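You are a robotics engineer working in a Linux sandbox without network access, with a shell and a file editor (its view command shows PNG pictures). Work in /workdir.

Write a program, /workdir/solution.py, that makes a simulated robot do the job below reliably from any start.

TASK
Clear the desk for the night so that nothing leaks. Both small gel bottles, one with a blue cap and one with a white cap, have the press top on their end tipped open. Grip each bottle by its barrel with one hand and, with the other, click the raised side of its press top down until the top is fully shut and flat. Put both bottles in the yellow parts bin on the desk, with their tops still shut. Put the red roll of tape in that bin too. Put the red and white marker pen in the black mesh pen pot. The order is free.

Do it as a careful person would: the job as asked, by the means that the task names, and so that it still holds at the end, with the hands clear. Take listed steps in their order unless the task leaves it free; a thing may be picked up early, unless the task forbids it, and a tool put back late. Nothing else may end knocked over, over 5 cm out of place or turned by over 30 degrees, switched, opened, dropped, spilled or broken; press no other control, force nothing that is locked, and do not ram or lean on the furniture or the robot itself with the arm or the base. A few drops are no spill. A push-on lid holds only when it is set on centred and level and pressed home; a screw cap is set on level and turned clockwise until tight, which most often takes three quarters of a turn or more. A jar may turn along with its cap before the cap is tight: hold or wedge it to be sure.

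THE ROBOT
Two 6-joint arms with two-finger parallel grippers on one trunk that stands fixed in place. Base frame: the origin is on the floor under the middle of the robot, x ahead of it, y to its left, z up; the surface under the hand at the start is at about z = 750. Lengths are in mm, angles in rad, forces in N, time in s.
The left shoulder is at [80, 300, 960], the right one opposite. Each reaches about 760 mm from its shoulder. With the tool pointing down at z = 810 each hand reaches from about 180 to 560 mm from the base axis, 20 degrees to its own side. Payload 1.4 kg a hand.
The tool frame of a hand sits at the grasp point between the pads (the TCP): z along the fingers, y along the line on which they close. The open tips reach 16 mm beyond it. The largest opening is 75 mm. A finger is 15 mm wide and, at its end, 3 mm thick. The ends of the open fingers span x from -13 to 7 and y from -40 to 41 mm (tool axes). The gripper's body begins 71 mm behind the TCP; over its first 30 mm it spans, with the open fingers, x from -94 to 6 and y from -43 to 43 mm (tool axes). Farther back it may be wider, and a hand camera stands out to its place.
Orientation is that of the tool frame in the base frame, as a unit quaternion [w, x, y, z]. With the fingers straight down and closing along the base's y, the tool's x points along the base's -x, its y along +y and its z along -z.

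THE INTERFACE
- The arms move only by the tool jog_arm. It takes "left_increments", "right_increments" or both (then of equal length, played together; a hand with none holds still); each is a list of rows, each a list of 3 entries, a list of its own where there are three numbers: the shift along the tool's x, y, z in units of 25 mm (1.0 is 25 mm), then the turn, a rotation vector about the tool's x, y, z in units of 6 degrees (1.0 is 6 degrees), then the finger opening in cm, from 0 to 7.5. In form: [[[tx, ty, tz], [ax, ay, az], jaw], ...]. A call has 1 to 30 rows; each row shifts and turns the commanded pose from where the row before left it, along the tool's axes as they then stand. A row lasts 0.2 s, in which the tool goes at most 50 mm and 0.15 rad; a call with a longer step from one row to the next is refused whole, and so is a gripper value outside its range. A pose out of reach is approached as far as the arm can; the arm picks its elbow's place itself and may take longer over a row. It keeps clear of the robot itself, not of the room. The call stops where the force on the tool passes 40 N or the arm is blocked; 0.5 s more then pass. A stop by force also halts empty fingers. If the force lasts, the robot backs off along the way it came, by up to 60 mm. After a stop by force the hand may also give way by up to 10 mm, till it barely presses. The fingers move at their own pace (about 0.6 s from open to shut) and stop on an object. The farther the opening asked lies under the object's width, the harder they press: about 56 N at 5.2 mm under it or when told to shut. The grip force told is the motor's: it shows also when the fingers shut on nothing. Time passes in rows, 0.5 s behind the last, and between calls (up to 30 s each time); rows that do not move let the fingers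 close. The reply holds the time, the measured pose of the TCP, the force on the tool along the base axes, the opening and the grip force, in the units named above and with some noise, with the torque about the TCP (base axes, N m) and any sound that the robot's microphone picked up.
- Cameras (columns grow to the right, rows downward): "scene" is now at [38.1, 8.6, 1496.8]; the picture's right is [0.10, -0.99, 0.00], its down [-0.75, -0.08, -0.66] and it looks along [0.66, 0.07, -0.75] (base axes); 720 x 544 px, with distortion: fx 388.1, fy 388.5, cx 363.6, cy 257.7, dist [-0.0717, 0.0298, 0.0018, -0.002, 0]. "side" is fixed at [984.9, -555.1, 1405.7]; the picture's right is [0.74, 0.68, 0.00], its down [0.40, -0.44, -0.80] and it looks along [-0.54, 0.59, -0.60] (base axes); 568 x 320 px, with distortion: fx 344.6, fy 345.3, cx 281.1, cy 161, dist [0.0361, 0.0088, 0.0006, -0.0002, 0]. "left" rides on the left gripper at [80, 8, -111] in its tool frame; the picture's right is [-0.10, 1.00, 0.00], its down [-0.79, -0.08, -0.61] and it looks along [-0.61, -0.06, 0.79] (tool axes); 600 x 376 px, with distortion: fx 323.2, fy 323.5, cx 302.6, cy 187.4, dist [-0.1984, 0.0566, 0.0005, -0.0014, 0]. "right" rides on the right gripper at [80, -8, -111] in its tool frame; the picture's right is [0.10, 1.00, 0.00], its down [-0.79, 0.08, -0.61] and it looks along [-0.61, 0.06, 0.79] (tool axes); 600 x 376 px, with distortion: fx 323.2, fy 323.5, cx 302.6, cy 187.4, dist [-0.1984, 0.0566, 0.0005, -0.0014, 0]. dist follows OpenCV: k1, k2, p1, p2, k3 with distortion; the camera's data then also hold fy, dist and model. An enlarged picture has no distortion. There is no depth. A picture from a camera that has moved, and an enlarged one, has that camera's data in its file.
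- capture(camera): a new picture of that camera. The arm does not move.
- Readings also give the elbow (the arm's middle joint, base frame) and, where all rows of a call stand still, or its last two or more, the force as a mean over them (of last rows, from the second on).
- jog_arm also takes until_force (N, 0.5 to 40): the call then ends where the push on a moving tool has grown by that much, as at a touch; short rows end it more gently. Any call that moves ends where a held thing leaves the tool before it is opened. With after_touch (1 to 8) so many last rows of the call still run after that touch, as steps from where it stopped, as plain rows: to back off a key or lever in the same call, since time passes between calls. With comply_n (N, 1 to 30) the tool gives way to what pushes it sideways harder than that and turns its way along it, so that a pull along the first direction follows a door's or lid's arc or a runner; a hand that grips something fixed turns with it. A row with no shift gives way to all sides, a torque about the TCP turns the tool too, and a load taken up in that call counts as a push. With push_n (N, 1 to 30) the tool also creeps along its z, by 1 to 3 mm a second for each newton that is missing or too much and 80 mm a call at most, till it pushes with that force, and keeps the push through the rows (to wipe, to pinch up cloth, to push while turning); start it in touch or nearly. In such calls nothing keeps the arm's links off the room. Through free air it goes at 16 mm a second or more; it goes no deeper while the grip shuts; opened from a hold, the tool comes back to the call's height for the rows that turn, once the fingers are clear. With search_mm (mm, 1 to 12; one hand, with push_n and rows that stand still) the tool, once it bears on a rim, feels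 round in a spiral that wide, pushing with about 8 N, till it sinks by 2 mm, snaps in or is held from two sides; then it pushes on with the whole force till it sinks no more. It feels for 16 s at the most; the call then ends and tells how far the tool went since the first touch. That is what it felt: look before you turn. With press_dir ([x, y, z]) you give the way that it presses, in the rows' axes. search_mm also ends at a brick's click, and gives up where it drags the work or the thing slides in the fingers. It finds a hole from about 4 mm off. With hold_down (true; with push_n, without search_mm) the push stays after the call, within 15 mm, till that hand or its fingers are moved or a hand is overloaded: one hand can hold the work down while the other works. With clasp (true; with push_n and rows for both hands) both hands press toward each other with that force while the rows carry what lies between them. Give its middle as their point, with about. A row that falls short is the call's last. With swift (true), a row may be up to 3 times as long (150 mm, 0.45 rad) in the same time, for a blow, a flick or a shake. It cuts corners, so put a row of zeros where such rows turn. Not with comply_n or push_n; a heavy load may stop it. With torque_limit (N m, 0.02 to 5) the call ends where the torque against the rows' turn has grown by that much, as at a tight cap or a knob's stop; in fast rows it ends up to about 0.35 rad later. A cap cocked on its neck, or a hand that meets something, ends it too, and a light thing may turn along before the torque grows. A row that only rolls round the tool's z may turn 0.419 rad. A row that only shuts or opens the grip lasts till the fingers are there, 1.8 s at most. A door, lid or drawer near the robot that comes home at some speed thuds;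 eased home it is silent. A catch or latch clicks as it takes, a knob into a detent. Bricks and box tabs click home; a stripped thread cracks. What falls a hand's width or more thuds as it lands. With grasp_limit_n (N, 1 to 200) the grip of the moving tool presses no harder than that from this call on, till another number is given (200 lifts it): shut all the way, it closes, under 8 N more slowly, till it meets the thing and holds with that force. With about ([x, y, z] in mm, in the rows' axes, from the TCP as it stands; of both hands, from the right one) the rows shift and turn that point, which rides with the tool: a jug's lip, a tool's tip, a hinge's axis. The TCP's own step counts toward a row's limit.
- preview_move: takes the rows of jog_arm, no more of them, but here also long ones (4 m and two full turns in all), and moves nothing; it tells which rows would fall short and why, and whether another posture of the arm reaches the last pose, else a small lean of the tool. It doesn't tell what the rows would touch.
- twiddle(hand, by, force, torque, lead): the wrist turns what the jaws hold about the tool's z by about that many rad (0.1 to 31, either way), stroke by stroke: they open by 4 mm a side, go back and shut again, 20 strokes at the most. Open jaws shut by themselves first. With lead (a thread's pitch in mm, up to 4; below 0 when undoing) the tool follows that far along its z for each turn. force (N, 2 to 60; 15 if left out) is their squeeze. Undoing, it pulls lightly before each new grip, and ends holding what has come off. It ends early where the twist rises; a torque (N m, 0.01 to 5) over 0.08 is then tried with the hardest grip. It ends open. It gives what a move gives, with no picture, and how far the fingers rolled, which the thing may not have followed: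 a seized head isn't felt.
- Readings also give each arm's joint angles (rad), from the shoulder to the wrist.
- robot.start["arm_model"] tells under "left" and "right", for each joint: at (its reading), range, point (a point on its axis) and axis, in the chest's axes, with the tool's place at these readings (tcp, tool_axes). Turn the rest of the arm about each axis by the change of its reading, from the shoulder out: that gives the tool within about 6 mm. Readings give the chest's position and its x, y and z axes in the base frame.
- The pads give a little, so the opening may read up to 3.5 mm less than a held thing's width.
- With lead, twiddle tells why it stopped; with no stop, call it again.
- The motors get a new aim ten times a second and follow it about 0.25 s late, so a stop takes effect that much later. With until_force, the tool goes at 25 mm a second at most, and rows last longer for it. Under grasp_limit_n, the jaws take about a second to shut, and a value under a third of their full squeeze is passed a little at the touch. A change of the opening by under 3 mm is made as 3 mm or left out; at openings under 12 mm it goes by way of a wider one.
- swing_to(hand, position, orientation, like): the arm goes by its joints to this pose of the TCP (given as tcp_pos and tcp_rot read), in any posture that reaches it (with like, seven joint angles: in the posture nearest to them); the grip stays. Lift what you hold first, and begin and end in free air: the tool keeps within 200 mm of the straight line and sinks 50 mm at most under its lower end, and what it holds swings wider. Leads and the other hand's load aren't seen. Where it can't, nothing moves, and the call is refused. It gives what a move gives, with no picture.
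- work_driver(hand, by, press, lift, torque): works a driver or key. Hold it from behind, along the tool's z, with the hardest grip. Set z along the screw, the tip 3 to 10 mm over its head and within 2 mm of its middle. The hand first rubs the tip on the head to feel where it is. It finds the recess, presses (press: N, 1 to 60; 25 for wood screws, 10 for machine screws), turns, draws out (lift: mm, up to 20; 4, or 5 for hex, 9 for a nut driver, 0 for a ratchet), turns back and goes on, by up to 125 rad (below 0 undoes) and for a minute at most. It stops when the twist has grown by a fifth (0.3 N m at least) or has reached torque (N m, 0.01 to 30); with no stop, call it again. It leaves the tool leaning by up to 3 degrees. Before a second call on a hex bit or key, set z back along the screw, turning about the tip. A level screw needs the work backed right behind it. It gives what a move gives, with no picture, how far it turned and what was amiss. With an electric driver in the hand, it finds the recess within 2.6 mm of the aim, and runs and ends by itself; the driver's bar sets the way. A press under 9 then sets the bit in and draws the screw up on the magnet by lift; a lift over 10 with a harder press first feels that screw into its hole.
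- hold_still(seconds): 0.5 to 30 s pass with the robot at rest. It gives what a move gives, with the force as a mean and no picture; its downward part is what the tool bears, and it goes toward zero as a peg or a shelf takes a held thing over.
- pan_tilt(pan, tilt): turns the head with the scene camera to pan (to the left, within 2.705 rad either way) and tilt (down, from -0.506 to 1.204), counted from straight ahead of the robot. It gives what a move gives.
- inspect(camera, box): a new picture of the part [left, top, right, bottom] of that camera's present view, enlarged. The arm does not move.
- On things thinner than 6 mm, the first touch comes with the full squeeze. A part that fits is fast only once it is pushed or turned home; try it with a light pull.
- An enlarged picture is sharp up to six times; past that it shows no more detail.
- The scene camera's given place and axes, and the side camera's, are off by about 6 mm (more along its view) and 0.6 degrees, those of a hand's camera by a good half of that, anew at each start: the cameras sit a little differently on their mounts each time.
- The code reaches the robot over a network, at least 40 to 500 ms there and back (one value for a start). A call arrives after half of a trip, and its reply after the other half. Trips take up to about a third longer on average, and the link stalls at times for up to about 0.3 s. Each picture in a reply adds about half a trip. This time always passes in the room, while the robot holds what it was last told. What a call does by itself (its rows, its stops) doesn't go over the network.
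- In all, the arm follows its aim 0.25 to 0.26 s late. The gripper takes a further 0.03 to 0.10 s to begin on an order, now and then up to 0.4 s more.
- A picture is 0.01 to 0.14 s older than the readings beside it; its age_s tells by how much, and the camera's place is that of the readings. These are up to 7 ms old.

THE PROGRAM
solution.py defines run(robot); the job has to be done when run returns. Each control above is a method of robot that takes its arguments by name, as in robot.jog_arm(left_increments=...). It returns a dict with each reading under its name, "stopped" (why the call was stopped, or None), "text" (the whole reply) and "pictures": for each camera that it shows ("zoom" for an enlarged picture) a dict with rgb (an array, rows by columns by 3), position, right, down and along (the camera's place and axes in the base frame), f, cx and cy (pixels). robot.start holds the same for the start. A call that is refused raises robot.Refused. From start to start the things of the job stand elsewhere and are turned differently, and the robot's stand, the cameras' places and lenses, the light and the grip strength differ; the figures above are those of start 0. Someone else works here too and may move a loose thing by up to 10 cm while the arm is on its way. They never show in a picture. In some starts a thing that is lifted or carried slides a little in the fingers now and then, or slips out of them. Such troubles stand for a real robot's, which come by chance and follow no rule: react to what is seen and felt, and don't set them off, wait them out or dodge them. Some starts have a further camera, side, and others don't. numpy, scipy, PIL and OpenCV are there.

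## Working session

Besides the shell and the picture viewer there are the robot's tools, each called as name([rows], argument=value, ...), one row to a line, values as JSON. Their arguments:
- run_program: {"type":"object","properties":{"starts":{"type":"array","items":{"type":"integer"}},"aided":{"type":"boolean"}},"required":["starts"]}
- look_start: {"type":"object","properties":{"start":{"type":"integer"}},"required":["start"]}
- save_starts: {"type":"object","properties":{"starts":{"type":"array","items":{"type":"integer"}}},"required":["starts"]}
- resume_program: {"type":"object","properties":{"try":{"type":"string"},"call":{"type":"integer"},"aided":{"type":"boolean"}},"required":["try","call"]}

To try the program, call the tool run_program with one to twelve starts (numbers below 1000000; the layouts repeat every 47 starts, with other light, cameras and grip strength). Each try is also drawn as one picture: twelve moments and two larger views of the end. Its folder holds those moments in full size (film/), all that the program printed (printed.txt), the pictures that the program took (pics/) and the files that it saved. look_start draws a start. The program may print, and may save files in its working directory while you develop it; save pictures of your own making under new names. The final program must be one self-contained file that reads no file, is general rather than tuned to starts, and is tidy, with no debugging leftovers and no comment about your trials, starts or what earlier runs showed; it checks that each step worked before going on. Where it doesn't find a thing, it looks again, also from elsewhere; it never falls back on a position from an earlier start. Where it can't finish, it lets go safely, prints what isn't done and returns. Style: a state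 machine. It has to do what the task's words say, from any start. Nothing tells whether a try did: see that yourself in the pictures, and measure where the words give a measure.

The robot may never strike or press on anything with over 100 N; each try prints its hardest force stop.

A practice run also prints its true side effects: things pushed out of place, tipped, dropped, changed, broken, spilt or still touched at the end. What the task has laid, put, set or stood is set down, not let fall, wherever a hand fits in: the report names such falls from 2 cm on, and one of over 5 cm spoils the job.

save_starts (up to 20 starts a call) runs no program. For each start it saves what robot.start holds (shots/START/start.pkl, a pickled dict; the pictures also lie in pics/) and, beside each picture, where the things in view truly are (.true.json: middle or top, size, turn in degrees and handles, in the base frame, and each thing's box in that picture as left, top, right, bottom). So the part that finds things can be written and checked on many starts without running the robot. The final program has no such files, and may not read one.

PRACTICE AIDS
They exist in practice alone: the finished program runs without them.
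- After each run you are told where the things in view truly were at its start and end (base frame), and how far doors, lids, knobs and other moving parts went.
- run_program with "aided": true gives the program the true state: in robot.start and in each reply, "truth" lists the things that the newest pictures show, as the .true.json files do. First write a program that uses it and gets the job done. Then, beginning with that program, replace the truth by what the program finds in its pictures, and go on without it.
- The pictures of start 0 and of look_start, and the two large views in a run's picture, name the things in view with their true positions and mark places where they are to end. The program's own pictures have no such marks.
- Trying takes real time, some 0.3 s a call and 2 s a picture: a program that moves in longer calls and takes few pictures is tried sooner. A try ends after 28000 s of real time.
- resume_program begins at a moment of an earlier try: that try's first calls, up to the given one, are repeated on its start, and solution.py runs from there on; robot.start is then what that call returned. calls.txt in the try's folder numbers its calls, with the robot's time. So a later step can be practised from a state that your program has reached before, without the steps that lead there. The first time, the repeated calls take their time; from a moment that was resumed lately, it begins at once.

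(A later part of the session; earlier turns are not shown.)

```bash
cd /workdir && cat src/g_job.py
```

```text
# ------------------------------------------------------------ what to do next

GOOD_ENOUGH = 170.0
LEAST_FALL, MOST_FALL = 12.0, 38.0
MIDDLE = np.array([440.0, 0.0])


def cheapest(plans):
    """The cheapest of the plans, or None if none is possible."""
    return min((plan for plan in plans if plan and plan.cost < IMPOSSIBLE), key=lambda plan: plan.cost, default=None)


def distance_from(point, poses):
    return np.linalg.norm(poses[..., :2, 3] - point[:2], axis=-1)


def displacement(pose, poses):
    """How far poses are shifted and turned from a pose on the desk."""
    return distance_from(pose[:2, 3], poses), np.abs(wrap(yaw_of(poses) - yaw_of(pose)))


def overreach(side, flat, poses):
    """By how much poses of the bin are too far for an arm to set a flat or an upright thing on its floor."""
    far = distance_from(shoulder(side), poses)
    askew = np.arccos(np.clip(((poses[..., :2, 3] - shoulder(side)[:2]) * poses[..., :2, 1]).sum(-1) / far, -1, 1))
    return far - np.interp(askew, [0.5, 1.05, 1.5], [660, 620, 585] if flat else [715, 690, 670])


def astray(container):
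    shift, turn = displacement(container.home, container.pose)
    return shift > 40 or turn > 0.44


class Strategy:
    """Chooses the next Move, Slide or Station from the state of things."""

    def __init__(self, world, planner):
        self.world, self.planner, self.arms = world, planner, list(world.arms.values())
        self.tape, self.marker, self.pot, self.bin = (world.things[name] for name in ("tape", "marker", "pot", "bin"))
        self.bottles = [world.things["blue bottle"], world.things["white bottle"]]
        self.most_fall = LEAST_FALL

    def goal(self, thing):
        """The container that a thing is ready to go into, if any."""
        if thing.is_container or (thing.kind == "bottle" and not thing.shut):
            return None
        return self.pot if thing is self.marker else self.bin

    def stowed(self, thing):
        return thing.inside is not None and thing.inside is self.goal(thing)

    def left_to_do(self):
        tasks = [f"shut the {bottle.name}" for bottle in self.bottles if not bottle.shut]
        tasks += [f"put the {thing.name} away" for thing in (*self.bottles, self.tape, self.marker)
                  if not self.stowed(thing)]
        return tasks + [f"put the {box.name} back" for box in (self.bin, self.pot)
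                        if box.pose is not None and astray(box)]

    def next_plan(self):
        return next(filter(None, self.options()), None)

    def options(self):
        """Plans for the open tasks, most urgent first; None where a task can't be done just now."""
        for arm in self.arms:
            if arm.load:
                yield self.placing(arm)
                return
        known = [thing for thing in self.world.standing() if not self.stowed(thing)]
        bottles = sorted((bottle for bottle in self.bottles if bottle in known),
                         key=lambda bottle: (not bottle.shut, distance_from(MIDDLE, bottle.pose)))
        if self.bin in known and self.tape in known:
            yield self.stowing(self.tape)
        for bottle in bottles:
            if not bottle.shut:
                plan = self.shutting(bottle)
                if not (plan and plan.cost < GOOD_ENOUGH) and self.bin in known and astray(self.bin):
                    yield self.putting_back(self.bin)
                yield plan
            elif self.bin in known:
                yield self.stowing(bottle)
        if self.bin in known and astray(self.bin):
            yield self.putting_back(self.bin)
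        if self.pot in known and astray(self.pot):
            yield self.putting_back(self.pot)
        if self.marker in known and self.pot in known:
            yield self.stowing(self.marker)

    def spot_for(self, thing, extra_fall=0.0):
        return InPot(self.pot) if thing is self.marker else InBin(self.bin, self.most_fall + extra_fall)

    def moving(self, thing, spot, ignore=()):
        """The best move of a thing to a spot; further holds are tried only if the usual one is poor."""
        best = None
        for hold in holds_for(thing):
            if not (best and best.cost < GOOD_ENOUGH / 2):
                best = cheapest([best, *(self.planner.move(arm, thing, hold, spot, ignore=ignore) for arm in self.arms)])
        return best

    def placing(self, arm):
        """Where a thing that is in the hand can go: into its container, or else onto the desk."""
        thing, goal = arm.load, self.goal(arm.load)
        spots = [self.spot_for(thing, 6.0)] if goal and goal.pose is not None else []
        moves = (self.planner.move(arm, thing, thing.hold, spot, 2) for spot in [*spots, self.handy(thing, arm.side)])
        return next((move for move in moves if move.cost < IMPOSSIBLE), None)

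    def loose(self, but):
        """The things that could be moved out of the way, the handiest first."""
        return [thing for thing in (self.marker, self.tape, *self.bottles, self.pot)
                if thing.pose is not None and not thing.inside and thing is not but]

    def stowing(self, thing):
        """Into the container at once, by way of the middle of the desk, or after fetching the bin."""
        spot = self.spot_for(thing)
        direct = self.moving(thing, spot)
        if direct and direct.cost < GOOD_ENOUGH:
            return direct
        side = min(SIDE, key=lambda side: distance_from(shoulder(side), spot.container.pose))
        first = self.moving(thing, self.handy(thing, side))
        if not (direct or first):
            return self.freeing(thing)
        if thing.tip:
            return direct or first
        best = cheapest([direct, first and thing.handled < 6 and self.relayed(first, spot)])
        if spot.container is self.bin and self.bin.handled < 6 and not (best and best.cost < GOOD_ENOUGH + 50):
            return self.fetching_bin(thing) or best
        return best

    def handy(self, thing, side):
        """The middle of the desk, where both arms reach, and this one easily."""
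        def wish(poses):
            way = unit(poses[:, :2, 3] - shoulder(side)[:2])
            across = (way * poses[:, :2, 1]).sum(1) * (thing.kind == "marker")
            cap_away = (way * poses[:, :2, 2]).sum(1)
            return 0.3 * distance_from(MIDDLE + [0, 70 * SIDE[side]], poses) + 40 * across ** 2 + 40 * cap_away
        return OnDesk(self.world, wish)

    def relayed(self, first, spot):
        """A first move, priced by the move to the spot that could follow it."""
        thing = first.thing
        pose, thing.pose = thing.pose, first.rest
        second = self.moving(thing, spot)
        thing.pose = pose
        return second and first._replace(cost=second.cost + 50)

    def freeing(self, thing):
        """Clear away what keeps the hands from gripping a thing."""
        for other in self.loose(thing):
            near = distance_from(thing.pose[:2, 3], other.pose) < 250
            move = near and self.moving(thing, self.handy(thing, "left"), [other])
            if move:
                hand = moved_balls(np.array([move.take, move.before]), hand_balls(move.arm.side, move.hold.open))
                return self.clearing(other, [hand])
        return None

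    def fetching_bin(self, thing):
        """Slide the bin nearer, to where the thing can be set on its floor."""
        def too_far(poses):
            return np.array([overreach(side, thing is self.tape, poses) for side in SIDE])

        now = too_far(self.bin.pose).min()
        relay = np.array([[np.clip(distance_from(shoulder(side), thing.pose) - 540, 0, 60) / 2] for side in SIDE])
        for allowed in sorted({min(12, now - 30), min(75, now - 30)}):
            def wish(poses):
                far = too_far(poses)
                return barrier(far.min(0) - allowed, 5) + (1.5 * np.maximum(far - min(0, now - 55), 0) + relay).min(0)

            plan = self.sliding(self.bin, wish)
            if plan:
                return plan
        return None

    def putting_back(self, container):
        def wish(poses):
            shift, turn = displacement(container.home, poses)
            return 3 * shift + 250 * turn + barrier(np.maximum(shift - 32, 100 * (turn - 0.37)), 10)
        return self.sliding(container, wish)

    def sliding(self, container, wish):
        """Slide a container, or first clear away what blocks it."""
        def slide(arms, ignore):
            return cheapest(self.planner.slide(arm, container, wish, ignore) for arm in arms)

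        others = self.loose(container)
        plan = slide(self.arms, [])
        unblocked = not plan and slide(self.arms, others)
        for blockers in [*combinations(others, 1), *combinations(others, 2)] if unblocked else []:
            later = slide([unblocked.arm], blockers)
            plan = later and self.clearing(blockers[0], [
                moved_balls(later.track, BALLS[container.kind]),
                moved_balls(later.hand, hand_balls(later.arm.side, later.hold.open))])
            if plan:
                break
        return plan

    def clearing(self, thing, swept):
        """Get a thing out of the way of these sets of balls."""
        if thing.handled >= 4:
            return None
        swept = np.concatenate([balls.reshape(-1, 4) for balls in swept])
        swept = cKDTree(swept[swept[:, 2] < DESK + 2 * REST_HEIGHT[thing.kind] + 40, :2])

        def wish(poses):
            room = swept.query(poses[:, :2, 3])[0] - np.abs(corners_of(thing.kind)[:, :2]).max()
            return barrier(28 - room, 5) + 0.1 * distance_from(thing.pose[:2, 3], poses)

        if thing is self.pot:
            return cheapest(self.planner.slide(arm, thing, wish) for arm in self.arms)
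        away = self.moving(thing, InPot(self.pot)) if thing is self.marker and self.pot.pose is not None else None
        return away or self.moving(thing, OnDesk(self.world, wish))

    def shutting(self, bottle):
        """Hold and press where the bottle stands, or first take it to where both hands can."""
        stay = None if bottle.tip or bottle.inside else cheapest(self.planner.station(arm, bottle) for arm in self.arms)
        if stay and (stay.cost < GOOD_ENOUGH or bottle.handled >= 3):
            return stay
        if bottle.handled >= 8:
            return None
        stations = [self.planner.station(arm, bottle, lambda poses: 0.05 * distance_from(bottle.pose[:2, 3], poses))
                    for arm in self.arms]
        moves = []
        for station in stations:
            if station.cost < (stay.cost - 50 if stay else IMPOSSIBLE):
                spot = OnDesk(self.world, lambda poses: 0, [*station.stand[:2, 3], yaw_of(station.stand), 0], 0)
                move = self.moving(bottle, spot)
                moves.append(move and move._replace(cost=move.cost + station.cost))
        plan = cheapest(moves) or stay
        if plan is None and cheapest(stations):
            plan = self.moving(bottle, self.handy(bottle, cheapest(stations).arm.side)) or self.freeing(bottle)
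        return plan
```

```bash
cd /workdir && cat src/h_run.py
```

```text
# ------------------------------------------------------------ state machine

HEAD = {"pan": 0.15, "tilt": 0.95}
DESK_QUARTERS = np.array([[450, -170, DESK], [450, 220, DESK], [680, -160, DESK], [680, 200, DESK]])
SURE_OF_LABELS = 0.22
MOST_SEARCHES, MOST_TROUBLES, MOST_STEPS = 3, 16, 60


class Job:
    """The states of the job; each does one step, checks it and returns the next state."""

    def __init__(self, robot):
        self.robot, self.world = robot, World(robot)
        self.arms, self.things = list(self.world.arms.values()), list(self.world.things.values())
        self.planner = Planner(self.world)
        self.strategy = Strategy(self.world, self.planner)
        self.plan = self.scene = None
        self.steps = self.dead_ends = 0

    # ---- seeing

    def picture(self, camera, points=None):
        """A view from a camera, enlarged round the points if they are given."""
        if points is None:
            return self.world.view(self.robot.capture(camera=camera)["pictures"][camera], camera)
        whole = self.scene if camera == "scene" else self.world.hand_view(self.world.arms[camera])
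        pixels = np.clip(whole.project(points), 0, whole.size)
        half = whole.size * np.clip((np.ptp(pixels, axis=0) / whole.size).max(), 1 / 6, 1) / 2
        middle = np.clip((pixels.min(0) + pixels.max(0)) / 2, half, whole.size - half)
        box = np.r_[middle - half, middle + half].astype(int).tolist()
        return self.world.view(self.robot.inspect(camera=camera, box=box)["pictures"]["zoom"], camera)

    def close_up(self, camera, thing, margin):
        margin += 100 * (thing.kind == "bin")
        return self.picture(camera, thing.pose[:3, 3] + block(*[(-margin, margin)] * 2, (-45, 60)))

    def overview(self):
        return self.picture("scene", block((190, 860), (-450, 450), (DESK, DESK + 60)))

    def all_in_place(self, view, wanted=None):
        """Learn from a view; the head takes a closer look at whatever is missed, or wanted and hidden."""
        self.world.observe(view)
        unseen = {thing: thing.missed for thing in self.world.on_desk()
                  if thing.false_alarms < 2 and (thing.missed or (thing is wanted and not thing.seen))}
        for thing, missed in unseen.items():
            self.world.observe(self.close_up("scene", thing, 150))
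            thing.doubted |= thing.missed or (thing is wanted and missed and not thing.seen)
        return not any(thing.doubted for thing in self.things)

    def trace(self, thing):
        """Find a thing again that seems to have moved."""
        before = thing.pose
        view = self.close_up("scene", thing, 160)
        self.world.observe(view)
        if self.world.find(view, thing, before[:3, 3], 135):
            if thing.is_container and not thing.touched:
                thing.home = thing.pose @ inverse(before) @ thing.home
        elif not thing.seen:
            self.world.lose(thing)
        if thing.pose is not None:
            thing.false_alarms = (thing.false_alarms + 1) * (displacement(before, thing.pose)[0] < 8)

    def find_missing(self, view, centre, radius):
        for thing in sorted(self.missing(), key=lambda thing: -WIDTH[thing.kind]):
            if self.world.find(view, thing, centre, radius) and thing.home is None:
                thing.home = thing.pose

    def missing(self):
        return [thing for thing in self.things if thing.pose is None and not thing.inside]

    def unread(self):
        return [bottle for bottle in self.strategy.bottles if bottle.pose is not None and not bottle.tip
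                and not bottle.shut and bottle.readings < 5 and bottle.certainty() < SURE_OF_LABELS]

    # ---- moving

    def travel(self, arm, pose):
        arm.follow(self.planner.path(arm, arm.joints_for(pose)))

    def park(self, arm):
        if arm.load:
            arm.follow(self.planner.path(arm, self.planner.aside(arm)))
        elif arm.miss(park_pose(arm)) > 40:
            self.travel(arm, park_pose(arm))

    def look_from(self, arm, point, wish=lambda cameras, q: 80 * cameras[:, 2, 2]):
        """Take the open hand to where its camera sees a point, from above unless wish says otherwise."""
        q = self.planner.viewpoint(arm, point, wish)
        arm.jaw = WIDEST_JAW
        arm.follow(self.planner.path(arm, q))

    def nearest_arms(self, point):
        return sorted(self.arms, key=lambda arm: np.linalg.norm(shoulder(arm.side) - point))

    def check_hold(self):
        arm, hold = self.plan.arm, self.plan.hold
        if not hold.least < arm.width < hold.most:
            raise Trouble(f"the {arm.side} hand does not hold the {self.plan.thing.name}")

    # ---- states: getting to know the desk

    def survey(self):
        first_views = [self.world.view(self.robot.start["pictures"][arm.side], arm.side) for arm in self.arms]
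        self.robot.pan_tilt(**HEAD)
        self.scene = self.picture("scene")
        for arm in self.arms:
            arm.relax()
            arm.follow(arm.joints_for(np.array([shifted(arm.pose, 35 * UP), park_pose(arm)])))
        self.find_missing(self.overview(), *WORK_AREA)
        for first in first_views:
            self.world.observe(first, fingers=True)
        return self.calibrate

    def calibrate(self):
        """Let each hand look at the things from a few sides, which shows how its joints are off."""
        for arm in self.arms:
            postures = [arm.first_read]
            for _ in range(2):
                places = np.array([thing.pose[:3, 3] for thing in self.world.standing()] + [[*MIDDLE, DESK]])
                weights = np.exp(-np.linalg.norm(places - shoulder(arm.side), axis=1) / 150)

                def wish(cameras, q):
                    x, y, z = np.moveaxis(carry(inverse(cameras), places), -1, 0)
                    framed = (np.abs(x) < 0.7 * z) & (y > -0.45 * z) & (y < -0.02 * z)
                    sameness = sum(np.exp(-(((q - other) / 0.8) ** 2).sum(1) / 2) for other in postures)
                    return 60 * sameness - 25 * np.minimum((framed * 350 / np.maximum(z, 300)).sum(1), 3.5)

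                self.look_from(arm, np.average(places, 0, weights), wish)
                postures.append(arm.q)
                view = self.picture(arm.side)
                self.world.observe(view, fingers=True)
                self.find_missing(view, *WORK_AREA)
            self.park(arm)
        return self.review

    def review(self):
        """With both hands out of the way, see whether all is still where it is thought to be."""
        for arm in self.arms:
            self.park(arm)
        view = self.overview()
        self.all_in_place(view)
        for thing in self.things:
            if thing.doubted and thing in self.world.standing():
                self.trace(thing)
            thing.doubted = thing.touched = False
        if not any(thing.handled for thing in self.things):
            self.world.settle(view)
        return self.choose

    def search(self):
        """Look for missing things with the head, then with the hands from over the bin and the desk."""
        for thing in self.missing():
            thing.searches += 1
        for place in DESK_QUARTERS:
            if self.missing():
                view = self.picture("scene", place + block((-150, 150), (-220, 220), (0, 90)))
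                self.world.observe(view)
                self.find_missing(view, place, 240)
        boxes = [thing for thing in self.world.standing() if thing.is_container]
        for box, place in [*((box, box.pose[:3, 3]) for box in boxes), *((None, place) for place in DESK_QUARTERS)]:
            if self.missing():
                arm = self.nearest_arms(place)[0]
                self.look_from(arm, place)
                view = self.picture(arm.side)
                self.world.observe(view)
                self.find_missing(view, place, 280)
                for thing in self.missing():
                    if box and box is self.strategy.goal(thing) and self.world.glimpse(view, thing, box):
                        thing.inside = box
                self.park(arm)
        return self.review

    def read_labels(self):
        """Look at a bottle from the side; its back label marks the raised side of the top."""
        bottle = self.unread()[0]
        bottle.readings += 1
        if bottle.readings == 1:
            return self.choose if self.all_in_place(self.close_up("scene", bottle, 40)) else self.review
        barrel = bottle.pose[:3, 3] + np.outer([-25, 0], UP)
        arm = self.nearest_arms(barrel[1])[bottle.readings == 4]

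        def wish(cameras, q):
            way = unit(cameras[:, :3, 3] - barrel[1])
            hidden = np.mean([self.world.hidden(bottle, np.tile(point, (len(q), 1)), way) for point in barrel], 0)
            again = sum(np.exp(4 * (way @ other - 1)) for other in bottle.read_from)
            return 200 * hidden + 60 * again - 90 * np.abs(way @ bottle.pose[:3, 1]) + 60 * way[:, 2]

        self.look_from(arm, barrel[1], wish)
        view = self.close_up(arm.side, bottle, 60)
        bottle.read_from.append(unit(view.pose[:3, 3] - barrel[1]))
        self.all_in_place(view, bottle)
        return self.review

    # ---- states: choosing

    def choose(self):
        self.plan = None
        self.steps += 1
        if self.steps > MOST_STEPS or not self.strategy.left_to_do():
            return self.finish
        if not any(arm.load for arm in self.arms):
            if any(thing.searches < MOST_SEARCHES for thing in self.missing()):
                return self.search
            if self.unread():
                return self.read_labels
        self.plan = self.strategy.next_plan()
        if self.plan:
            self.dead_ends = 0
            return self.transport if self.plan.thing.held else self.approach
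        self.dead_ends += 1
        self.strategy.most_fall = min(self.strategy.most_fall + 12, MOST_FALL)
        return self.choose if self.dead_ends < 3 else self.finish

    # ---- states: taking hold

    def approach(self):
        """Bring the hand close, and correct the grip by what its camera sees."""
        plan, thing, arm = self.plan, self.plan.thing, self.plan.arm
        planned = thing.pose
        arm.jaw = plan.hold.open
        self.travel(arm, plan.before)
        if not self.all_in_place(self.picture(arm.side), thing):
            return self.review
        shift, turn = displacement(planned, thing.pose)
        if shift > 15 or turn > (0.4 if isinstance(plan, Station) else np.inf if thing.is_round else 0.2):
            return self.review
        change = frame(thing.pose[:3, 3] - planned[:3, 3]) if thing.is_round else thing.pose @ inverse(planned)
        self.plan = plan._replace(take=change @ plan.take, before=change @ plan.before)
        return self.grip

    def grip(self):
        plan, thing, arm = self.plan, self.plan.thing, self.plan.arm
        arm.glide(plan.before)
        arm.glide(shifted(plan.take, 26 * unit(plan.before[:3, 3] - plan.take[:3, 3])), 2.0)
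        thing.touched, thing.false_alarms = True, 0
        self.world.put(thing, thing.pose, 2.0, 0.02)
        if arm.glide(plan.take, 1.8, 10, free=False) > 8:
            self.world.doubt_arm(arm, 3 * ARM_DRIFT)
            raise Trouble(f"the {arm.side} hand did not get to the {thing.name}")
        arm.fingers(0, plan.hold.squeeze)
        if arm.width < plan.hold.least:
            thing.missed_at.append(thing.pose[:3, 3])
        self.check_hold()
        thing.missed_at = []
        if isinstance(plan, Station):
            return self.press
        thing.handled += 1
        if isinstance(plan, Slide):
            return self.slide
        arm.load, thing.held, thing.inside = thing, True, None
        thing.hold, thing.grip = plan.hold, inverse(arm.pose) @ thing.pose
        thing.grip[1, 3] = (inverse(plan.take) @ thing.pose)[1, 3]
        arm.glide(shifted(arm.pose, 28 * UP), stride=16, free=False)
        return self.transport

    # ---- states: carrying and sliding

    def transport(self):
        """Carry the thing to above its spot, and correct the spot by what the hand's camera sees."""
        plan, thing, arm, container = self.plan, self.plan.thing, self.plan.arm, self.plan.spot.container
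        self.check_hold()
        self.travel(arm, plan.above)
        self.check_hold()
        planned = container and container.pose
        if not self.all_in_place(self.picture(arm.side), container):
            return self.review
        rest = container.pose @ inverse(planned) @ plan.rest if container else plan.rest
        put = rest @ inverse(thing.grip)
        self.plan = plan._replace(rest=rest, put=put, above=put @ inverse(plan.put) @ plan.above)
        return self.set_down if self.planner.fits(self.plan) else self.choose

    def set_down(self):
        plan, thing, arm, container = self.plan, self.plan.thing, self.plan.arm, self.plan.spot.container
        if container:
            container.touched = True
        arm.glide(plan.above, 2.5)
        arm.glide(shifted(plan.put, 14 * unit(plan.above[:3, 3] - plan.put[:3, 3])), 2.5)
        self.check_hold()
        arm.glide(shifted(plan.put, -1.5 * UP), 4.0, 9, free=False)
        rest = arm.pose @ thing.grip
        arm.fingers(plan.hold.free)
        arm.load = None
        self.world.set_down(thing, rest, container)
        arm.glide(shifted(arm.pose, 24 * unit(plan.above[:3, 3] - plan.put[:3, 3])), stride=13, free=False)
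        arm.glide(plan.above, stride=40)
        return self.confirm

    def confirm(self):
        """See that the thing has stayed where it was put."""
        thing, container = self.plan.thing, self.plan.spot.container

        def shows(view):
            self.world.observe(view)
            return thing.seen or bool(container and self.world.glimpse(view, thing, container))

        if not shows(self.picture(self.plan.arm.side)):
            self.park(self.plan.arm)
            if not shows(self.close_up("scene", thing, 100)):
                self.world.lose(thing)
        return self.review

    def slide(self):
        plan, thing, arm = self.plan, self.plan.thing, self.plan.arm
        grip = inverse(plan.hand[0]) @ plan.track[0]
        try:
            arm.follow(arm.line(plan.hand[1:], 12))
            arm.glide(plan.hand[-1], 4.0, free=False)
            self.check_hold()
        finally:
            pose = arm.pose @ grip
            self.world.put(thing, resting(thing.kind, yaw_of(pose), pose[:3, 3]), 8.0, 0.08)
        arm.relax()
        arm.fingers(plan.hold.free)
        arm.glide(shifted(arm.pose, plan.before[:3, 3] - plan.take[:3, 3]), stride=16, free=False)
        return self.review

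    # ---- states: shutting a bottle

    def press(self):
        """One hand holds the barrel; the other clicks the top. A click only counts while the raised side is pressed."""
        plan, bottle, holder, presser = self.plan, self.plan.thing, self.plan.arm, self.plan.arm.other
        across = unit(holder.pose[:3, 1] * [1, 1, 0])
        centred = shifted(bottle.pose, across * (across @ (holder.pose[:3, 3] - bottle.pose[:3, 3])))
        self.world.put(bottle, centred, 2.0, 0.02)
        raised = bottle.pose[:3, 1]

        def over(height, lever=PRESS_LEVERS[0]):
            stand = frame(bottle.pose[:3, 3], centred[:3, :3])
            return shifted(self.planner.press_pose(stand, plan.turn, lever), height * UP)

        presser.jaw, first_clicks = 0.0, presser.clicks
        self.travel(presser, over(45))
        for lever in PRESS_LEVERS:
            presser.glide(over(26))
            self.world.observe(self.close_up(presser.side, bottle, 50))
            presser.glide(over(17, lever), 2.5)
            self.check_hold()
            clicks = presser.clicks
            presser.press(over(0, lever), unit(0.2 * raised - UP))
            if presser.clicks > clicks and (presser.pose - over(0, 0))[:3, 3] @ raised > 2.5:
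                break
        bottle.shut = presser.clicks > first_clicks
        if not bottle.shut:
            bottle.votes, bottle.readings = 0 * bottle.votes, 1
            raise Trouble(f"the top of the {bottle.name} did not click")
        return self.let_go

    def let_go(self):
        holder, presser = self.plan.arm, self.plan.arm.other
        presser.glide(shifted(presser.pose, 40 * UP), stride=21, free=False)
        self.park(presser)
        holder.fingers(self.plan.hold.free)
        holder.glide(self.plan.before, stride=16, free=False)
        return self.review

    # ---- states: trouble and the end

    def back_off(self):
        """Open each hand that carries nothing, and take both away from what they are near."""
        for arm in sorted(self.arms, key=lambda arm: -arm.pose[2, 3]):
            thing = arm.load
            if thing and not thing.hold.least < arm.width < thing.hold.most:
                arm.load = None
                self.world.lose(thing)
            if arm.pose[2, 3] < DESK + 160:
                arm.relax()
                if not arm.load:
                    arm.fingers(max(arm.jaw, arm.width + 16))
            for _ in range(3):
                if arm.balls(arm.q, arm.width)[:, 2].min() < DESK + 135:
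                    arm.glide(self.planner.escape(arm), stride=16, free=False)
            self.park(arm)

    def recover(self):
        """Start over from what is seen."""
        self.back_off()
        if self.plan and not self.plan.thing.inside:
            self.plan.thing.doubted = True
        self.plan = None
        return self.review if self.scene else self.survey

    def finish(self):
        """Set down what is still held, clear the hands, and tell what is not done."""
        with suppress(Trouble, self.robot.Refused):
            self.back_off()
            for arm in [arm for arm in self.arms if arm.load]:
                anywhere = OnDesk(self.world, lambda poses: 0.1 * distance_from(MIDDLE, poses))
                self.plan = self.planner.move(arm, arm.load, arm.load.hold, anywhere, 3)
                self.travel(arm, self.plan.above)
                self.set_down()
                self.park(arm)
        for task in self.strategy.left_to_do():
            print("not done:", task)


def run(robot):
    job = Job(robot)
    state, troubles = job.survey, 0
    while state:
        try:
            state = state()
        except (Trouble, robot.Refused) as trouble:
            print("trouble:", trouble)
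            troubles += 1
            state = job.recover if troubles < MOST_TROUBLES else job.finish
```

```bash
cd /workdir && sed -n 185,225p src/f_plan.py; cat dev/lg.sh; cat dev/hook.py; cat dev/p1.py
```

```text
        steps = np.arange(1, 3 * count + 1)[:, None]
        relief = np.maximum(np.maximum(ROOMY - end_gaps[0], 0) * 0.5 ** (steps - 1),
                            np.maximum(ROOMY - end_gaps[1], 0) * 0.5 ** (3 * count - steps))
        best = np.zeros((1, 12))
        price = cost(best)[0]
        spread = np.tile([0.25, 0.55, 0.55, 0.55, 0.35, 0.4], 2)
        for scale in (0.5, 1.0, 1.5):
            if price < (12 if scale == 0.5 else 150):
                break
            x, new_price = search(cost, np.outer(spread * scale, [-1, 1]), self.rng, 120, 5, 3)
            if new_price < price:
                best, price = x, new_price
        if price >= IMPOSSIBLE:
            raise Trouble(f"no free path for the {arm.side} arm")
        return postures(best)[0]

    def escape(self, arm):
        """A pose a short, straight way up and away from whatever a hand is near."""
        def poses(x):
            way = unit(np.c_[x[:, :2], np.ones(len(x))])
            return shifted(arm.pose, way[:, None] * np.linspace(10, 60, 6)[:, None])

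        def cost(x):
            q = arm.joints_for(poses(x))
            gaps = self.gaps(self.body(arm, q, arm.width, arm.load), other=arm.other, hollow=self.world.standing())
            return ((np.maximum(15 - gaps[..., :-1], 0) ** 2).sum((1, 2)) + 5 * (x * x).sum(1)
                    + barrier(-0.03 - arm.room(q).min(1), 500))
        return poses(search(cost, [(-1.5, 1.5)] * 2, self.rng, 150, 2, 3)[0])[0, -1]

    def aside(self, arm):
        """A posture high at the arm's own side, in which its load leans about as it does now."""
        def postures(x):
            turn = spin("z", x[:, 3]) @ arm.pose[:3, :3] @ spin("y", x[:, 4])
            return arm.joints_for(frame(park_pose(arm)[:3, 3] + x[:, :3], turn))[:, None]

        def cost(x):
            q = postures(x)
            cheap = self.joint_cost(arm, q) + np.linalg.norm(x * [1, 1, 1, 60, 400], axis=1) / 10
            return staged(cheap, lambda i: self.crowding(self.gaps(self.body(arm, q[i], arm.width, arm.load))), 100)

        bounds = [(-60, 160), (-90, 90), (-120, 20), (-3.3, 3.3), (-0.7, 0.7)]
#!/bin/bash
# lg.sh run [filter]: short log
grep -v '\] choose $' /workdir/runs/$1/log.txt | sed -e 's/; the commanded pose is now the measured one//' -e 's/ cpu[0-9]*//' | cut -c1-${2:-130}


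# ======== dev hook (never part of the final program)
import pickle as _pk, time as _tm, traceback as _tb
_TRUE={'blue bottle':'hand gel bottle','white bottle':'nearly empty gel bottle','tape':'insulating tape','marker':'marker pen','pot':'pen pot','bin':'parts bin'}
np.set_printoptions(precision=1,suppress=True,linewidth=220)
def _pack(rep):
    rep=dict(rep)
    if rep.get('pictures'): rep['pictures']={k:{**p,'rgb':None} for k,p in rep['pictures'].items()}
    return rep
class _Rec:
    def __init__(s,robot):
        s._r=robot; s.start=robot.start; s.Refused=robot.Refused; s.truth={}; s.clock=0; s.n=0; s.pics=0
        s.f=None if type(robot).__name__=='Replay' else open('rec.pkl','wb'); s.note('start',{},robot.start)
    def note(s,name,kw,rep):
        if isinstance(rep,dict):
            t=rep.get('truth') or {}
            s.truth.update(t if isinstance(t,dict) else {x['name']:x for x in t}); s.clock=rep.get('clock',s.clock); s.pics+=bool(rep.get('pictures'))
            if 'heard' in rep.get('text',''): print('      [%d] %s'%(s.n,rep['text'][rep['text'].index('heard'):][:40].split('\n')[0]))
            if rep.get('stopped'): print('      [%d] stopped: %s'%(s.n,rep['stopped']))
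            rep=_pack(rep) if s.f else rep
        if s.f: _pk.dump((name,kw,rep),s.f); s.f.flush()
    def __getattr__(s,name):
        f=getattr(s._r,name)
        def call(**kw):
            s.n+=1
            try: rep=f(**kw)
            except s.Refused as e: print('      [%d] refused %s: %s'%(s.n,name,str(e)[:100])); s.note(name,kw,str(e)); raise
            s.note(name,kw,rep); return rep
        return call
def _errs(job):
    out=[]; tr=job.robot.truth
    for k,t in job.world.things.items():
        x=tr.get(_TRUE[k])
        if t.pose is None: out.append(k[:2]+':?')
        elif x and not t.held:
            d=t.pose[:3,3]-x['centre']; e='%s:%.0f,%.0f'%(k[:2],d[0],d[1])
            if t.tip: e+=',lying'
            if abs(d[2])>3: e+=',z%.0f'%d[2]
            if t.kind in('bottle','marker','bin') and not t.inside: e+='/%.0f'%np.degrees(wrap(yaw_of(t.pose)-np.radians(x['yaw'])))
            if t.kind=='bottle' and not t.shut: e+='(%.2f)'%t.certainty()
            out.append(e)
    return ' '.join(out)
def _wrap(name):
    f=getattr(Job,name)
    def g(self):
        n0,t0=self.robot.n,_tm.process_time()
        try: return f(self)
        finally:
            p=self.plan; s=''
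            if name=='choose':
                if p: s='%s %s %s cost %.0f at %s'%(type(p).__name__,p.arm.side+' '+p.hold.name,p.thing.name,p.cost,p.thing.pose[:2,3])+(' -> %s %s'%(type(p.spot).__name__,p.rest[:3,3]) if isinstance(p,Move) else ' -> %s'%p.track[-1][:2,3] if isinstance(p,Slide) else '')
            else: s=_errs(self)+(' w%.1f'%p.arm.width if p else '')
            print('[%d-%d t%.0f cpu%.0f] %s %s'%(n0,self.robot.n,self.robot.clock,_tm.process_time()-t0,name,s),flush=True)
    g.__name__=name; setattr(Job,name,g)
for _n in 'survey calibrate settle search read_labels choose review approach grip transport set_down slide press let_go recover finish confirm'.split():
    if hasattr(Job,_n): _wrap(_n)
_run=run
_log=[]
def print(*a,**k):
    line=' '.join(map(str,a)); _log.append(line)
    if _QUIET[0] and (line.startswith('[') or line.startswith('   ')): return
    __builtins__['print'](line) if isinstance(__builtins__,dict) else __builtins__.print(line)
_QUIET=[False]
def run(robot):
    rec=_Rec(robot); _QUIET[0]=bool(rec.f)
    try: _run(rec)
    except Exception: print(_tb.format_exc()); raise
    finally:
        print('calls',rec.n,'pictures',rec.pics,'clock',rec.clock)
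        if rec.f: open('log.txt','w').write('\n'.join(_log)+'\n')
import sys,pickle,numpy as np
np.set_printoptions(precision=1,suppress=True,linewidth=220)
def load(d):
    f=open(d+'/rec.pkl','rb'); out=[]
    while 1:
        try: out.append(pickle.load(f))
        except EOFError: return out
R=load(sys.argv[1]); a,b=int(sys.argv[2]),int(sys.argv[3])
for i in range(a,b):
    n,kw,rep=R[i]
    if isinstance(rep,str): print(i,n,rep); continue
    t=rep.get('truth') or {}
    if not isinstance(t,dict): t={x['name']:x for x in t}
    s=''
    for k in sys.argv[4:]:
        for name in t:
            if k in name: s+=' '+str({a:b for a,b in t[name].items() if a!='name'})
    side=kw.get('hand') or ('left' if 'left_increments' in kw else 'right')
    print(i,n,side,rep.get('clock'),rep.get(side+'_tcp_pos'),rep.get(side+'_force'),rep.get(side+'_grip_width'),rep.get('stopped'),'HEARD' if 'heard' in rep.get('text','') else '',s)
```

```bash
cd /workdir && dev/lg.sh 022_start8 | cut -c1-220 | head -150
```

```text
[0-9 t10] survey bl:-8,0/-143(0.00) wh:-5,-1/-86(0.00) ta:-6,-1 ma:-6,0/1 po:-7,-1 bi:-8,-0/2
[9-27 t70] calibrate bl:-3,-1/7(0.34) wh:0,-1/14(0.20) ta:-1,-1 ma:-1,-1/0 po:-2,-2 bi:-5,-1/2
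[27-28 t70] review bl:-3,-0/7(0.43) wh:0,-1/14(0.23) ta:-2,-1 ma:-1,-1/0 po:-2,-2 bi:-5,-1/2
[28-28 t70] choose Slide left rim bin cost 33 at [706.7  54.9] -> [620.5 132.3]
[28-32 t106] approach bl:-4,-1/7(0.71) wh:-1,-1/14(0.27) ta:-2,-1 ma:-1,-1/0 po:-3,-2 bi:-6,-1/2 w43.9
[32-42 t119] grip bl:-4,-1/7(0.71) wh:-1,-1/14(0.27) ta:-2,-1 ma:-1,-1/0 po:-3,-2 bi:-7,9/1 w2.9
[42-51 t131] slide bl:-4,-1/7(0.71) wh:-1,-1/14(0.27) ta:-2,-1 ma:-1,-1/0 po:-3,-2 bi:-9,7/-0 w29.7
[51-54 t135] review bl:-3,-1/7(0.79) wh:-1,-1/14(0.30) ta:-2,-1 ma:-1,-1/0 po:-3,-2 bi:-5,-1/0 w29.7
[54-54 t135] choose Move left wall tape cost 88 at [270.1 129.1] -> InBin [623.9 168.1 773.8]
[54-57 t149] approach bl:-3,-1/7(0.79) wh:-1,-1/14(0.30) ta:-2,-1 ma:-1,-2/0 po:-3,-2 bi:-5,-1/0 w39.8
[57-63 t158] grip bl:-3,-1/7(0.79) wh:-1,-1/14(0.30) ta:-82,6 ma:-1,-2/0 po:-3,-2 bi:-5,-1/0 w0.0
trouble: the left hand does not hold the tape
[63-79 t177] recover bl:-3,-1/7(0.79) wh:-1,-1/14(0.30) ta:-82,6 ma:-1,-2/0 po:-3,-2 bi:-5,-1/0
[79-82 t177] review bl:-3,-1/7(0.87) wh:-1,-2/4(0.72) ta:-3,-2 ma:-2,-1/0 po:-3,-2 bi:-5,-1/0
[82-82 t177] choose Move left wall tape cost 109 at [349.5 121.1] -> InBin [625.6 167.7 773.8]
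[82-85 t193] approach bl:-3,-1/7(0.87) wh:-2,-1/4(0.72) ta:-3,-2 ma:-1,-1/0 po:-3,-1 bi:-5,-0/0 w40.0
[85-93 t203] grip bl:-3,-1/7(0.87) wh:-2,-1/4(0.72) ma:-1,-1/0 po:-3,-1 bi:-5,-0/0 w16.0
[93-96 t208] transport bl:-2,-2/7(0.87) wh:-1,-2/4(0.63) ma:-1,-2/0 po:-3,-2 bi:-2,-1/0 w16.0
[96-115 t228] set_down bl:-2,-2/7(0.87) wh:-1,-2/4(0.63) ta:-2,-2 ma:-1,-2/0 po:-3,-2 bi:-2,-1/0 w34.9
[115-116 t228] confirm bl:-3,-2/7(0.87) wh:-1,-2/4(0.54) ta:-1,-1 ma:-1,-2/0 po:-3,-2 bi:-2,-1/-0 w34.9
[116-119 t234] review bl:-3,-2/7(0.94) wh:-1,-2/4(0.59) ta:-2,-1 ma:-1,-2/0 po:-3,-2 bi:-3,-1/-0 w34.9
[119-119 t234] choose Move right cap white bottle cost 46 at [431.8   8.1] -> OnDesk [337.9  63.1 794.5]
[119-122 t259] approach bl:-3,-2/7(0.94) wh:-2,-2/4(0.62) ta:-2,-1 ma:-2,-2/0 po:-3,-2 bi:-3,-1/-0 w48.1
[122-130 t270] grip bl:-3,-2/7(0.94) ta:-2,-1 ma:-2,-2/0 po:-3,-2 bi:-3,-1/-0 w22.5
[130-133 t278] transport bl:-3,-2/7(0.94) ta:-2,-1 ma:-2,-2/0 po:-3,-2 bi:-3,-1/-0 w22.5
[133-141 t287] set_down bl:-3,-2/7(0.94) wh:-3,-2/3(0.62) ta:-2,-1 ma:-2,-2/0 po:-3,-2 bi:-3,-1/-0 w38.5
[141-142 t287] confirm bl:-3,-2/7(0.94) wh:-2,-3/3(0.70) ta:-2,-1 ma:-2,-2/0 po:-3,-2 bi:-3,-1/-0 w38.5
[142-145 t295] review bl:-3,-2/7(1.02) wh:-2,-2/3(0.77) ta:-2,-1 ma:-1,-2/0 po:-3,-2 bi:-3,-1/-0 w38.5
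[145-145 t295] choose Station right barrel white bottle cost 23 at [338.   61.6]
[145-148 t308] approach bl:-3,-2/7(1.02) wh:-2,-2/3(0.90) ta:-2,-1 ma:-2,-2/0 po:-3,-2 bi:-3,-1/-0 w50.6
[148-155 t318] grip bl:-3,-2/7(1.02) wh:-1,-1/3(0.90) ta:-2,-1 ma:-2,-2/0 po:-3,-2 bi:-3,-1/-0 w24.5
[155-208 t371] press bl:-3,-2/7(1.02) wh:-2,-4/3(0.00) ta:-2,-1 ma:-2,-2/0 po:-3,-2 bi:-3,-1/-0 w24.3
trouble: the top of the white bottle did not click
[208-236 t409] recover bl:-3,-2/7(1.02) wh:-2,-4/3(0.00) ta:-2,-1 ma:-2,-2/0 po:-3,-2 bi:-3,-1/-0
[236-238 t409] review bl:-3,-2/7(1.34) wh:-3,-2/54(0.00) ta:-2,-1 ma:-2,-2/0 po:-3,-2 bi:-4,-1/-0
[238-239 t409] read_labels bl:-3,-2/7(1.34) wh:-3,-2/14(0.14) ta:-3,-1 ma:-2,-2/0 po:-3,-2 bi:-4,-1/-0
[239-242 t422] read_labels bl:-3,-3/7(1.34) wh:-3,-2/-6(0.42) ta:-2,-1 ma:-1,-2/0 po:-3,-2 bi:-3,-2/-0
[242-245 t429] review bl:-3,-3/7(1.42) wh:-3,-2/-6(0.49) ta:-2,-1 ma:-1,-2/0 po:-3,-2 bi:-3,-2/-0
[245-245 t429] choose Station right barrel white bottle cost 23 at [335.7  63. ]
[245-248 t440] approach bl:-3,-3/7(1.42) wh:-3,-2/-6(0.66) ta:-2,-2 ma:-2,-3/-0 po:-3,-2 bi:-3,-2/-0 w50.2
[248-254 t448] grip bl:-3,-3/7(1.42) wh:-3,-2/-6(0.66) ta:-2,-2 ma:-2,-3/-0 po:-3,-2 bi:-3,-2/-0 w24.8
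[254-304 t499] press bl:-3,-3/7(1.42) wh:-3,-4/-6(0.00) ta:-2,-2 ma:-2,-3/-0 po:-3,-2 bi:-3,-2/-0 w24.8
trouble: the top of the white bottle did not click
      [306] heard: click
[304-328 t531] recover bl:-3,-3/7(1.42) wh:-3,-4/-6(0.00) ta:-2,-2 ma:-2,-3/-0 po:-3,-2 bi:-3,-2/-0
[328-330 t531] review bl:-3,-3/7(1.74) wh:-3,-2/54(0.00) ta:-2,-2 ma:-2,-3/-0 po:-3,-2 bi:-4,-2/-0
[330-331 t531] read_labels bl:-3,-3/7(1.74) wh:-3,-2/4(0.17) ta:-2,-2 ma:-2,-3/-0 po:-3,-2 bi:-4,-2/-0
[331-334 t544] read_labels bl:-3,-3/7(1.74) wh:-3,-2/4(0.51) ta:-3,-2 ma:-2,-3/-0 po:-3,-2 bi:-4,-2/0
[334-337 t551] review bl:-3,-3/7(1.82) wh:-3,-2/4(0.58) ta:-3,-2 ma:-2,-3/-0 po:-3,-2 bi:-4,-2/0
[337-337 t551] choose Station right barrel white bottle cost 21 at [335.1  63.8]
[337-340 t562] approach bl:-3,-3/7(1.82) wh:-3,-2/4(0.71) ta:-3,-2 ma:-2,-3/-0 po:-3,-2 bi:-4,-2/0 w49.9
[340-348 t573] grip bl:-3,-3/7(1.82) wh:-3,-2/4(0.71) ta:-3,-2 ma:-2,-3/-0 po:-3,-2 bi:-4,-2/0 w24.5
      [363] heard: click
[348-364 t592] press bl:-3,-3/7(1.82) wh:-2,-2/4 ta:-3,-2 ma:-2,-3/-0 po:-3,-2 bi:-4,-2/0 w24.5
[364-373 t604] let_go bl:-3,-3/7(1.82) wh:-3,-2/4 ta:-3,-2 ma:-2,-3/-0 po:-3,-2 bi:-4,-2/0 w50.6
[373-376 t610] review bl:-3,-3/7(1.90) wh:-3,-2/4 ta:-3,-2 ma:-2,-3/-0 po:-3,-2 bi:-4,-2/0 w50.6
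[376-376 t610] choose Move left cap white bottle cost 20 at [335.   64.5] -> InBin [644.2  39.4 798.5]
[376-379 t619] approach bl:-3,-3/7(1.91) wh:-3,-2/4 ta:-2,-2 ma:-1,-3/-0 po:-3,-3 bi:-4,-2/-0 w47.5
[379-389 t632] grip bl:-3,-3/7(1.91) ta:-2,-2 ma:-1,-3/-0 po:-3,-3 bi:-4,-2/-0 w22.3
[389-393 t636] transport bl:-3,-3/7(2.09) ta:-2,-2 ma:-2,-3/-0 po:-3,-3 bi:-4,-2/-0 w22.3
[393-409 t654] set_down bl:-3,-3/7(2.09) wh:-2,-1 ta:-2,-2 ma:-2,-3/-0 po:-3,-3 bi:-4,-2/-0 w38.3
[409-413 t660] confirm bl:-3,-3/7(2.09) wh:-4,-3 ta:-3,-2 ma:-1,-3/-0 po:-3,-2 bi:-4,-2/-0 w38.3
[413-414 t660] review bl:-3,-3/7(2.17) wh:-3,-3 ta:-3,-2 ma:-2,-3/-0 po:-3,-2 bi:-4,-2/-0 w38.3
[414-414 t660] choose Move right cap blue bottle cost 56 at [ 585.1 -150.8] -> OnDesk [355.4  36.1 794.5]
[414-417 t681] approach bl:-2,-2/7(2.50) wh:-3,-2 ta:-3,-1 ma:-1,-2/0 po:-3,-2 bi:-3,-1/-0 w47.5
[417-426 t692] grip wh:-3,-2 ta:-3,-1 ma:-1,-2/0 po:-3,-2 bi:-3,-1/-0 w22.7
[426-429 t701] transport wh:-3,-2 ta:-3,-1 ma:-1,-2/0 po:-3,-2 bi:-3,-1/-0 w22.7
[429-437 t710] set_down bl:0,-3/7(2.50) wh:-3,-2 ta:-3,-1 ma:-1,-2/0 po:-3,-2 bi:-3,-1/-0 w37.6
[437-438 t710] confirm bl:0,-3/7(2.73) wh:-3,-2 ta:-3,-1 ma:-1,-2/0 po:-3,-2 bi:-3,-1/-0 w37.6
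[438-441 t717] review bl:-0,-3/7(2.83) wh:-3,-2 ta:-3,-1 ma:-1,-2/0 po:-3,-2 bi:-3,-1/0 w37.6
[441-441 t717] choose Station right barrel blue bottle cost 24 at [354.5  35.4]
[441-444 t729] approach bl:-1,-2/7(2.95) wh:-3,-2 ta:-3,-1 ma:-1,-2/0 po:-3,-2 bi:-3,-1/-0 w49.7
[444-450 t737] grip bl:-1,-1/6(2.95) wh:-3,-2 ta:-3,-1 ma:-1,-2/0 po:-3,-2 bi:-3,-1/-0 w25.0
      [482] heard: click
[450-483 t771] press bl:-1,-3/6 wh:-3,-2 ta:-3,-1 ma:-1,-2/0 po:-3,-2 bi:-3,-1/-0 w25.0
[483-492 t783] let_go bl:-1,-3/6 wh:-3,-2 ta:-3,-1 ma:-1,-2/0 po:-3,-2 bi:-3,-1/-0 w50.0
[492-495 t789] review bl:-0,-2/6 wh:-3,-2 ta:-3,-1 ma:-1,-2/0 po:-3,-2 bi:-3,-1/0 w50.0
[495-495 t789] choose Move left cap blue bottle cost 20 at [353.6  35.7] -> InBin [638.4 100.5 798.5]
[495-498 t797] approach bl:-0,-2/6 wh:-3,-2 ta:-3,-1 ma:-1,-2/0 po:-3,-2 bi:-4,-1/-0 w48.1
[498-507 t808] grip wh:-3,-2 ta:-3,-1 ma:-1,-2/0 po:-3,-2 bi:-4,-1/-0 w22.5
[507-510 t813] transport wh:-3,-2 ta:-3,-1 ma:-1,-2/0 po:-3,-2 bi:-3,-1/-0 w22.5
[510-526 t830] set_down bl:-1,1 wh:-3,-2 ta:-3,-1 ma:-1,-2/0 po:-3,-2 bi:-3,-1/-0 w38.5
[526-527 t830] confirm bl:0,-3 wh:-3,-2 ta:-3,-1 ma:-1,-2/0 po:-3,-2 bi:-3,-1/-0 w38.5
[527-530 t836] review bl:-2,-2 wh:-3,-2 ta:-3,-1 ma:-1,-2/0 po:-3,-2 bi:-3,-1/-0 w38.5
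[530-530 t836] choose Slide right rim bin cost 28 at [625.6 116.8] -> [706.5  55.2]
[530-534 t848] approach bl:-1,-2 wh:-2,-2 ta:-3,-2 ma:-1,-3/-0 po:-3,-2 bi:-3,-1/-0 w43.9
[534-542 t858] grip bl:-4,-2 wh:-5,-3 ta:-5,-3 ma:-1,-3/-0 po:-3,-2 bi:-6,-2/-0 w2.7
[542-551 t870] slide bl:-2,-4 wh:-3,-5 ta:-1,-3 ma:-1,-3/-0 po:-3,-2 bi:-2,-4/-1 w29.7
[551-554 t876] review bl:-3,-2 wh:-5,-2 ta:-1,-4 ma:-1,-3/-0 po:-3,-2 bi:-3,-3/1 w29.7
[554-554 t876] choose Move right shaft marker cost 52 at [492.1 -85.6] -> InPot [474.8 120.4 823.2]
[554-557 t883] approach bl:-3,-2 wh:-5,-2 ta:-1,-4 ma:-1,-3/-0 po:-3,-2 bi:-3,-3/0 w41.8
[557-565 t894] grip bl:-3,-2 wh:-5,-2 ta:-1,-4 po:-3,-2 bi:-3,-3/0 w19.3
[565-569 t900] transport bl:-1,-2 wh:-4,-2 ta:-1,-3 po:-2,-2 bi:-3,-3/0 w19.3
[569-582 t915] set_down bl:-1,-2 wh:-4,-2 ta:-1,-3 ma:11,-3,z6 po:-2,-1 bi:-3,-3/0 w36.2
[582-583 t915] confirm bl:-2,-2 wh:-3,-3 ta:-1,-3 ma:11,-3,z6 po:-2,-1 bi:-3,-3/0 w36.2
[583-586 t924] review bl:-3,-2 wh:-4,-3 ta:-1,-4 ma:-12,-1,z6 po:-2,-1 bi:-3,-3/0 w36.2
[586-586 t924] finish bl:-3,-2 wh:-4,-3 ta:-1,-4 ma:-12,-1,z6 po:-2,-1 bi:-3,-3/0
calls 586 pictures 70 clock 924.3
```

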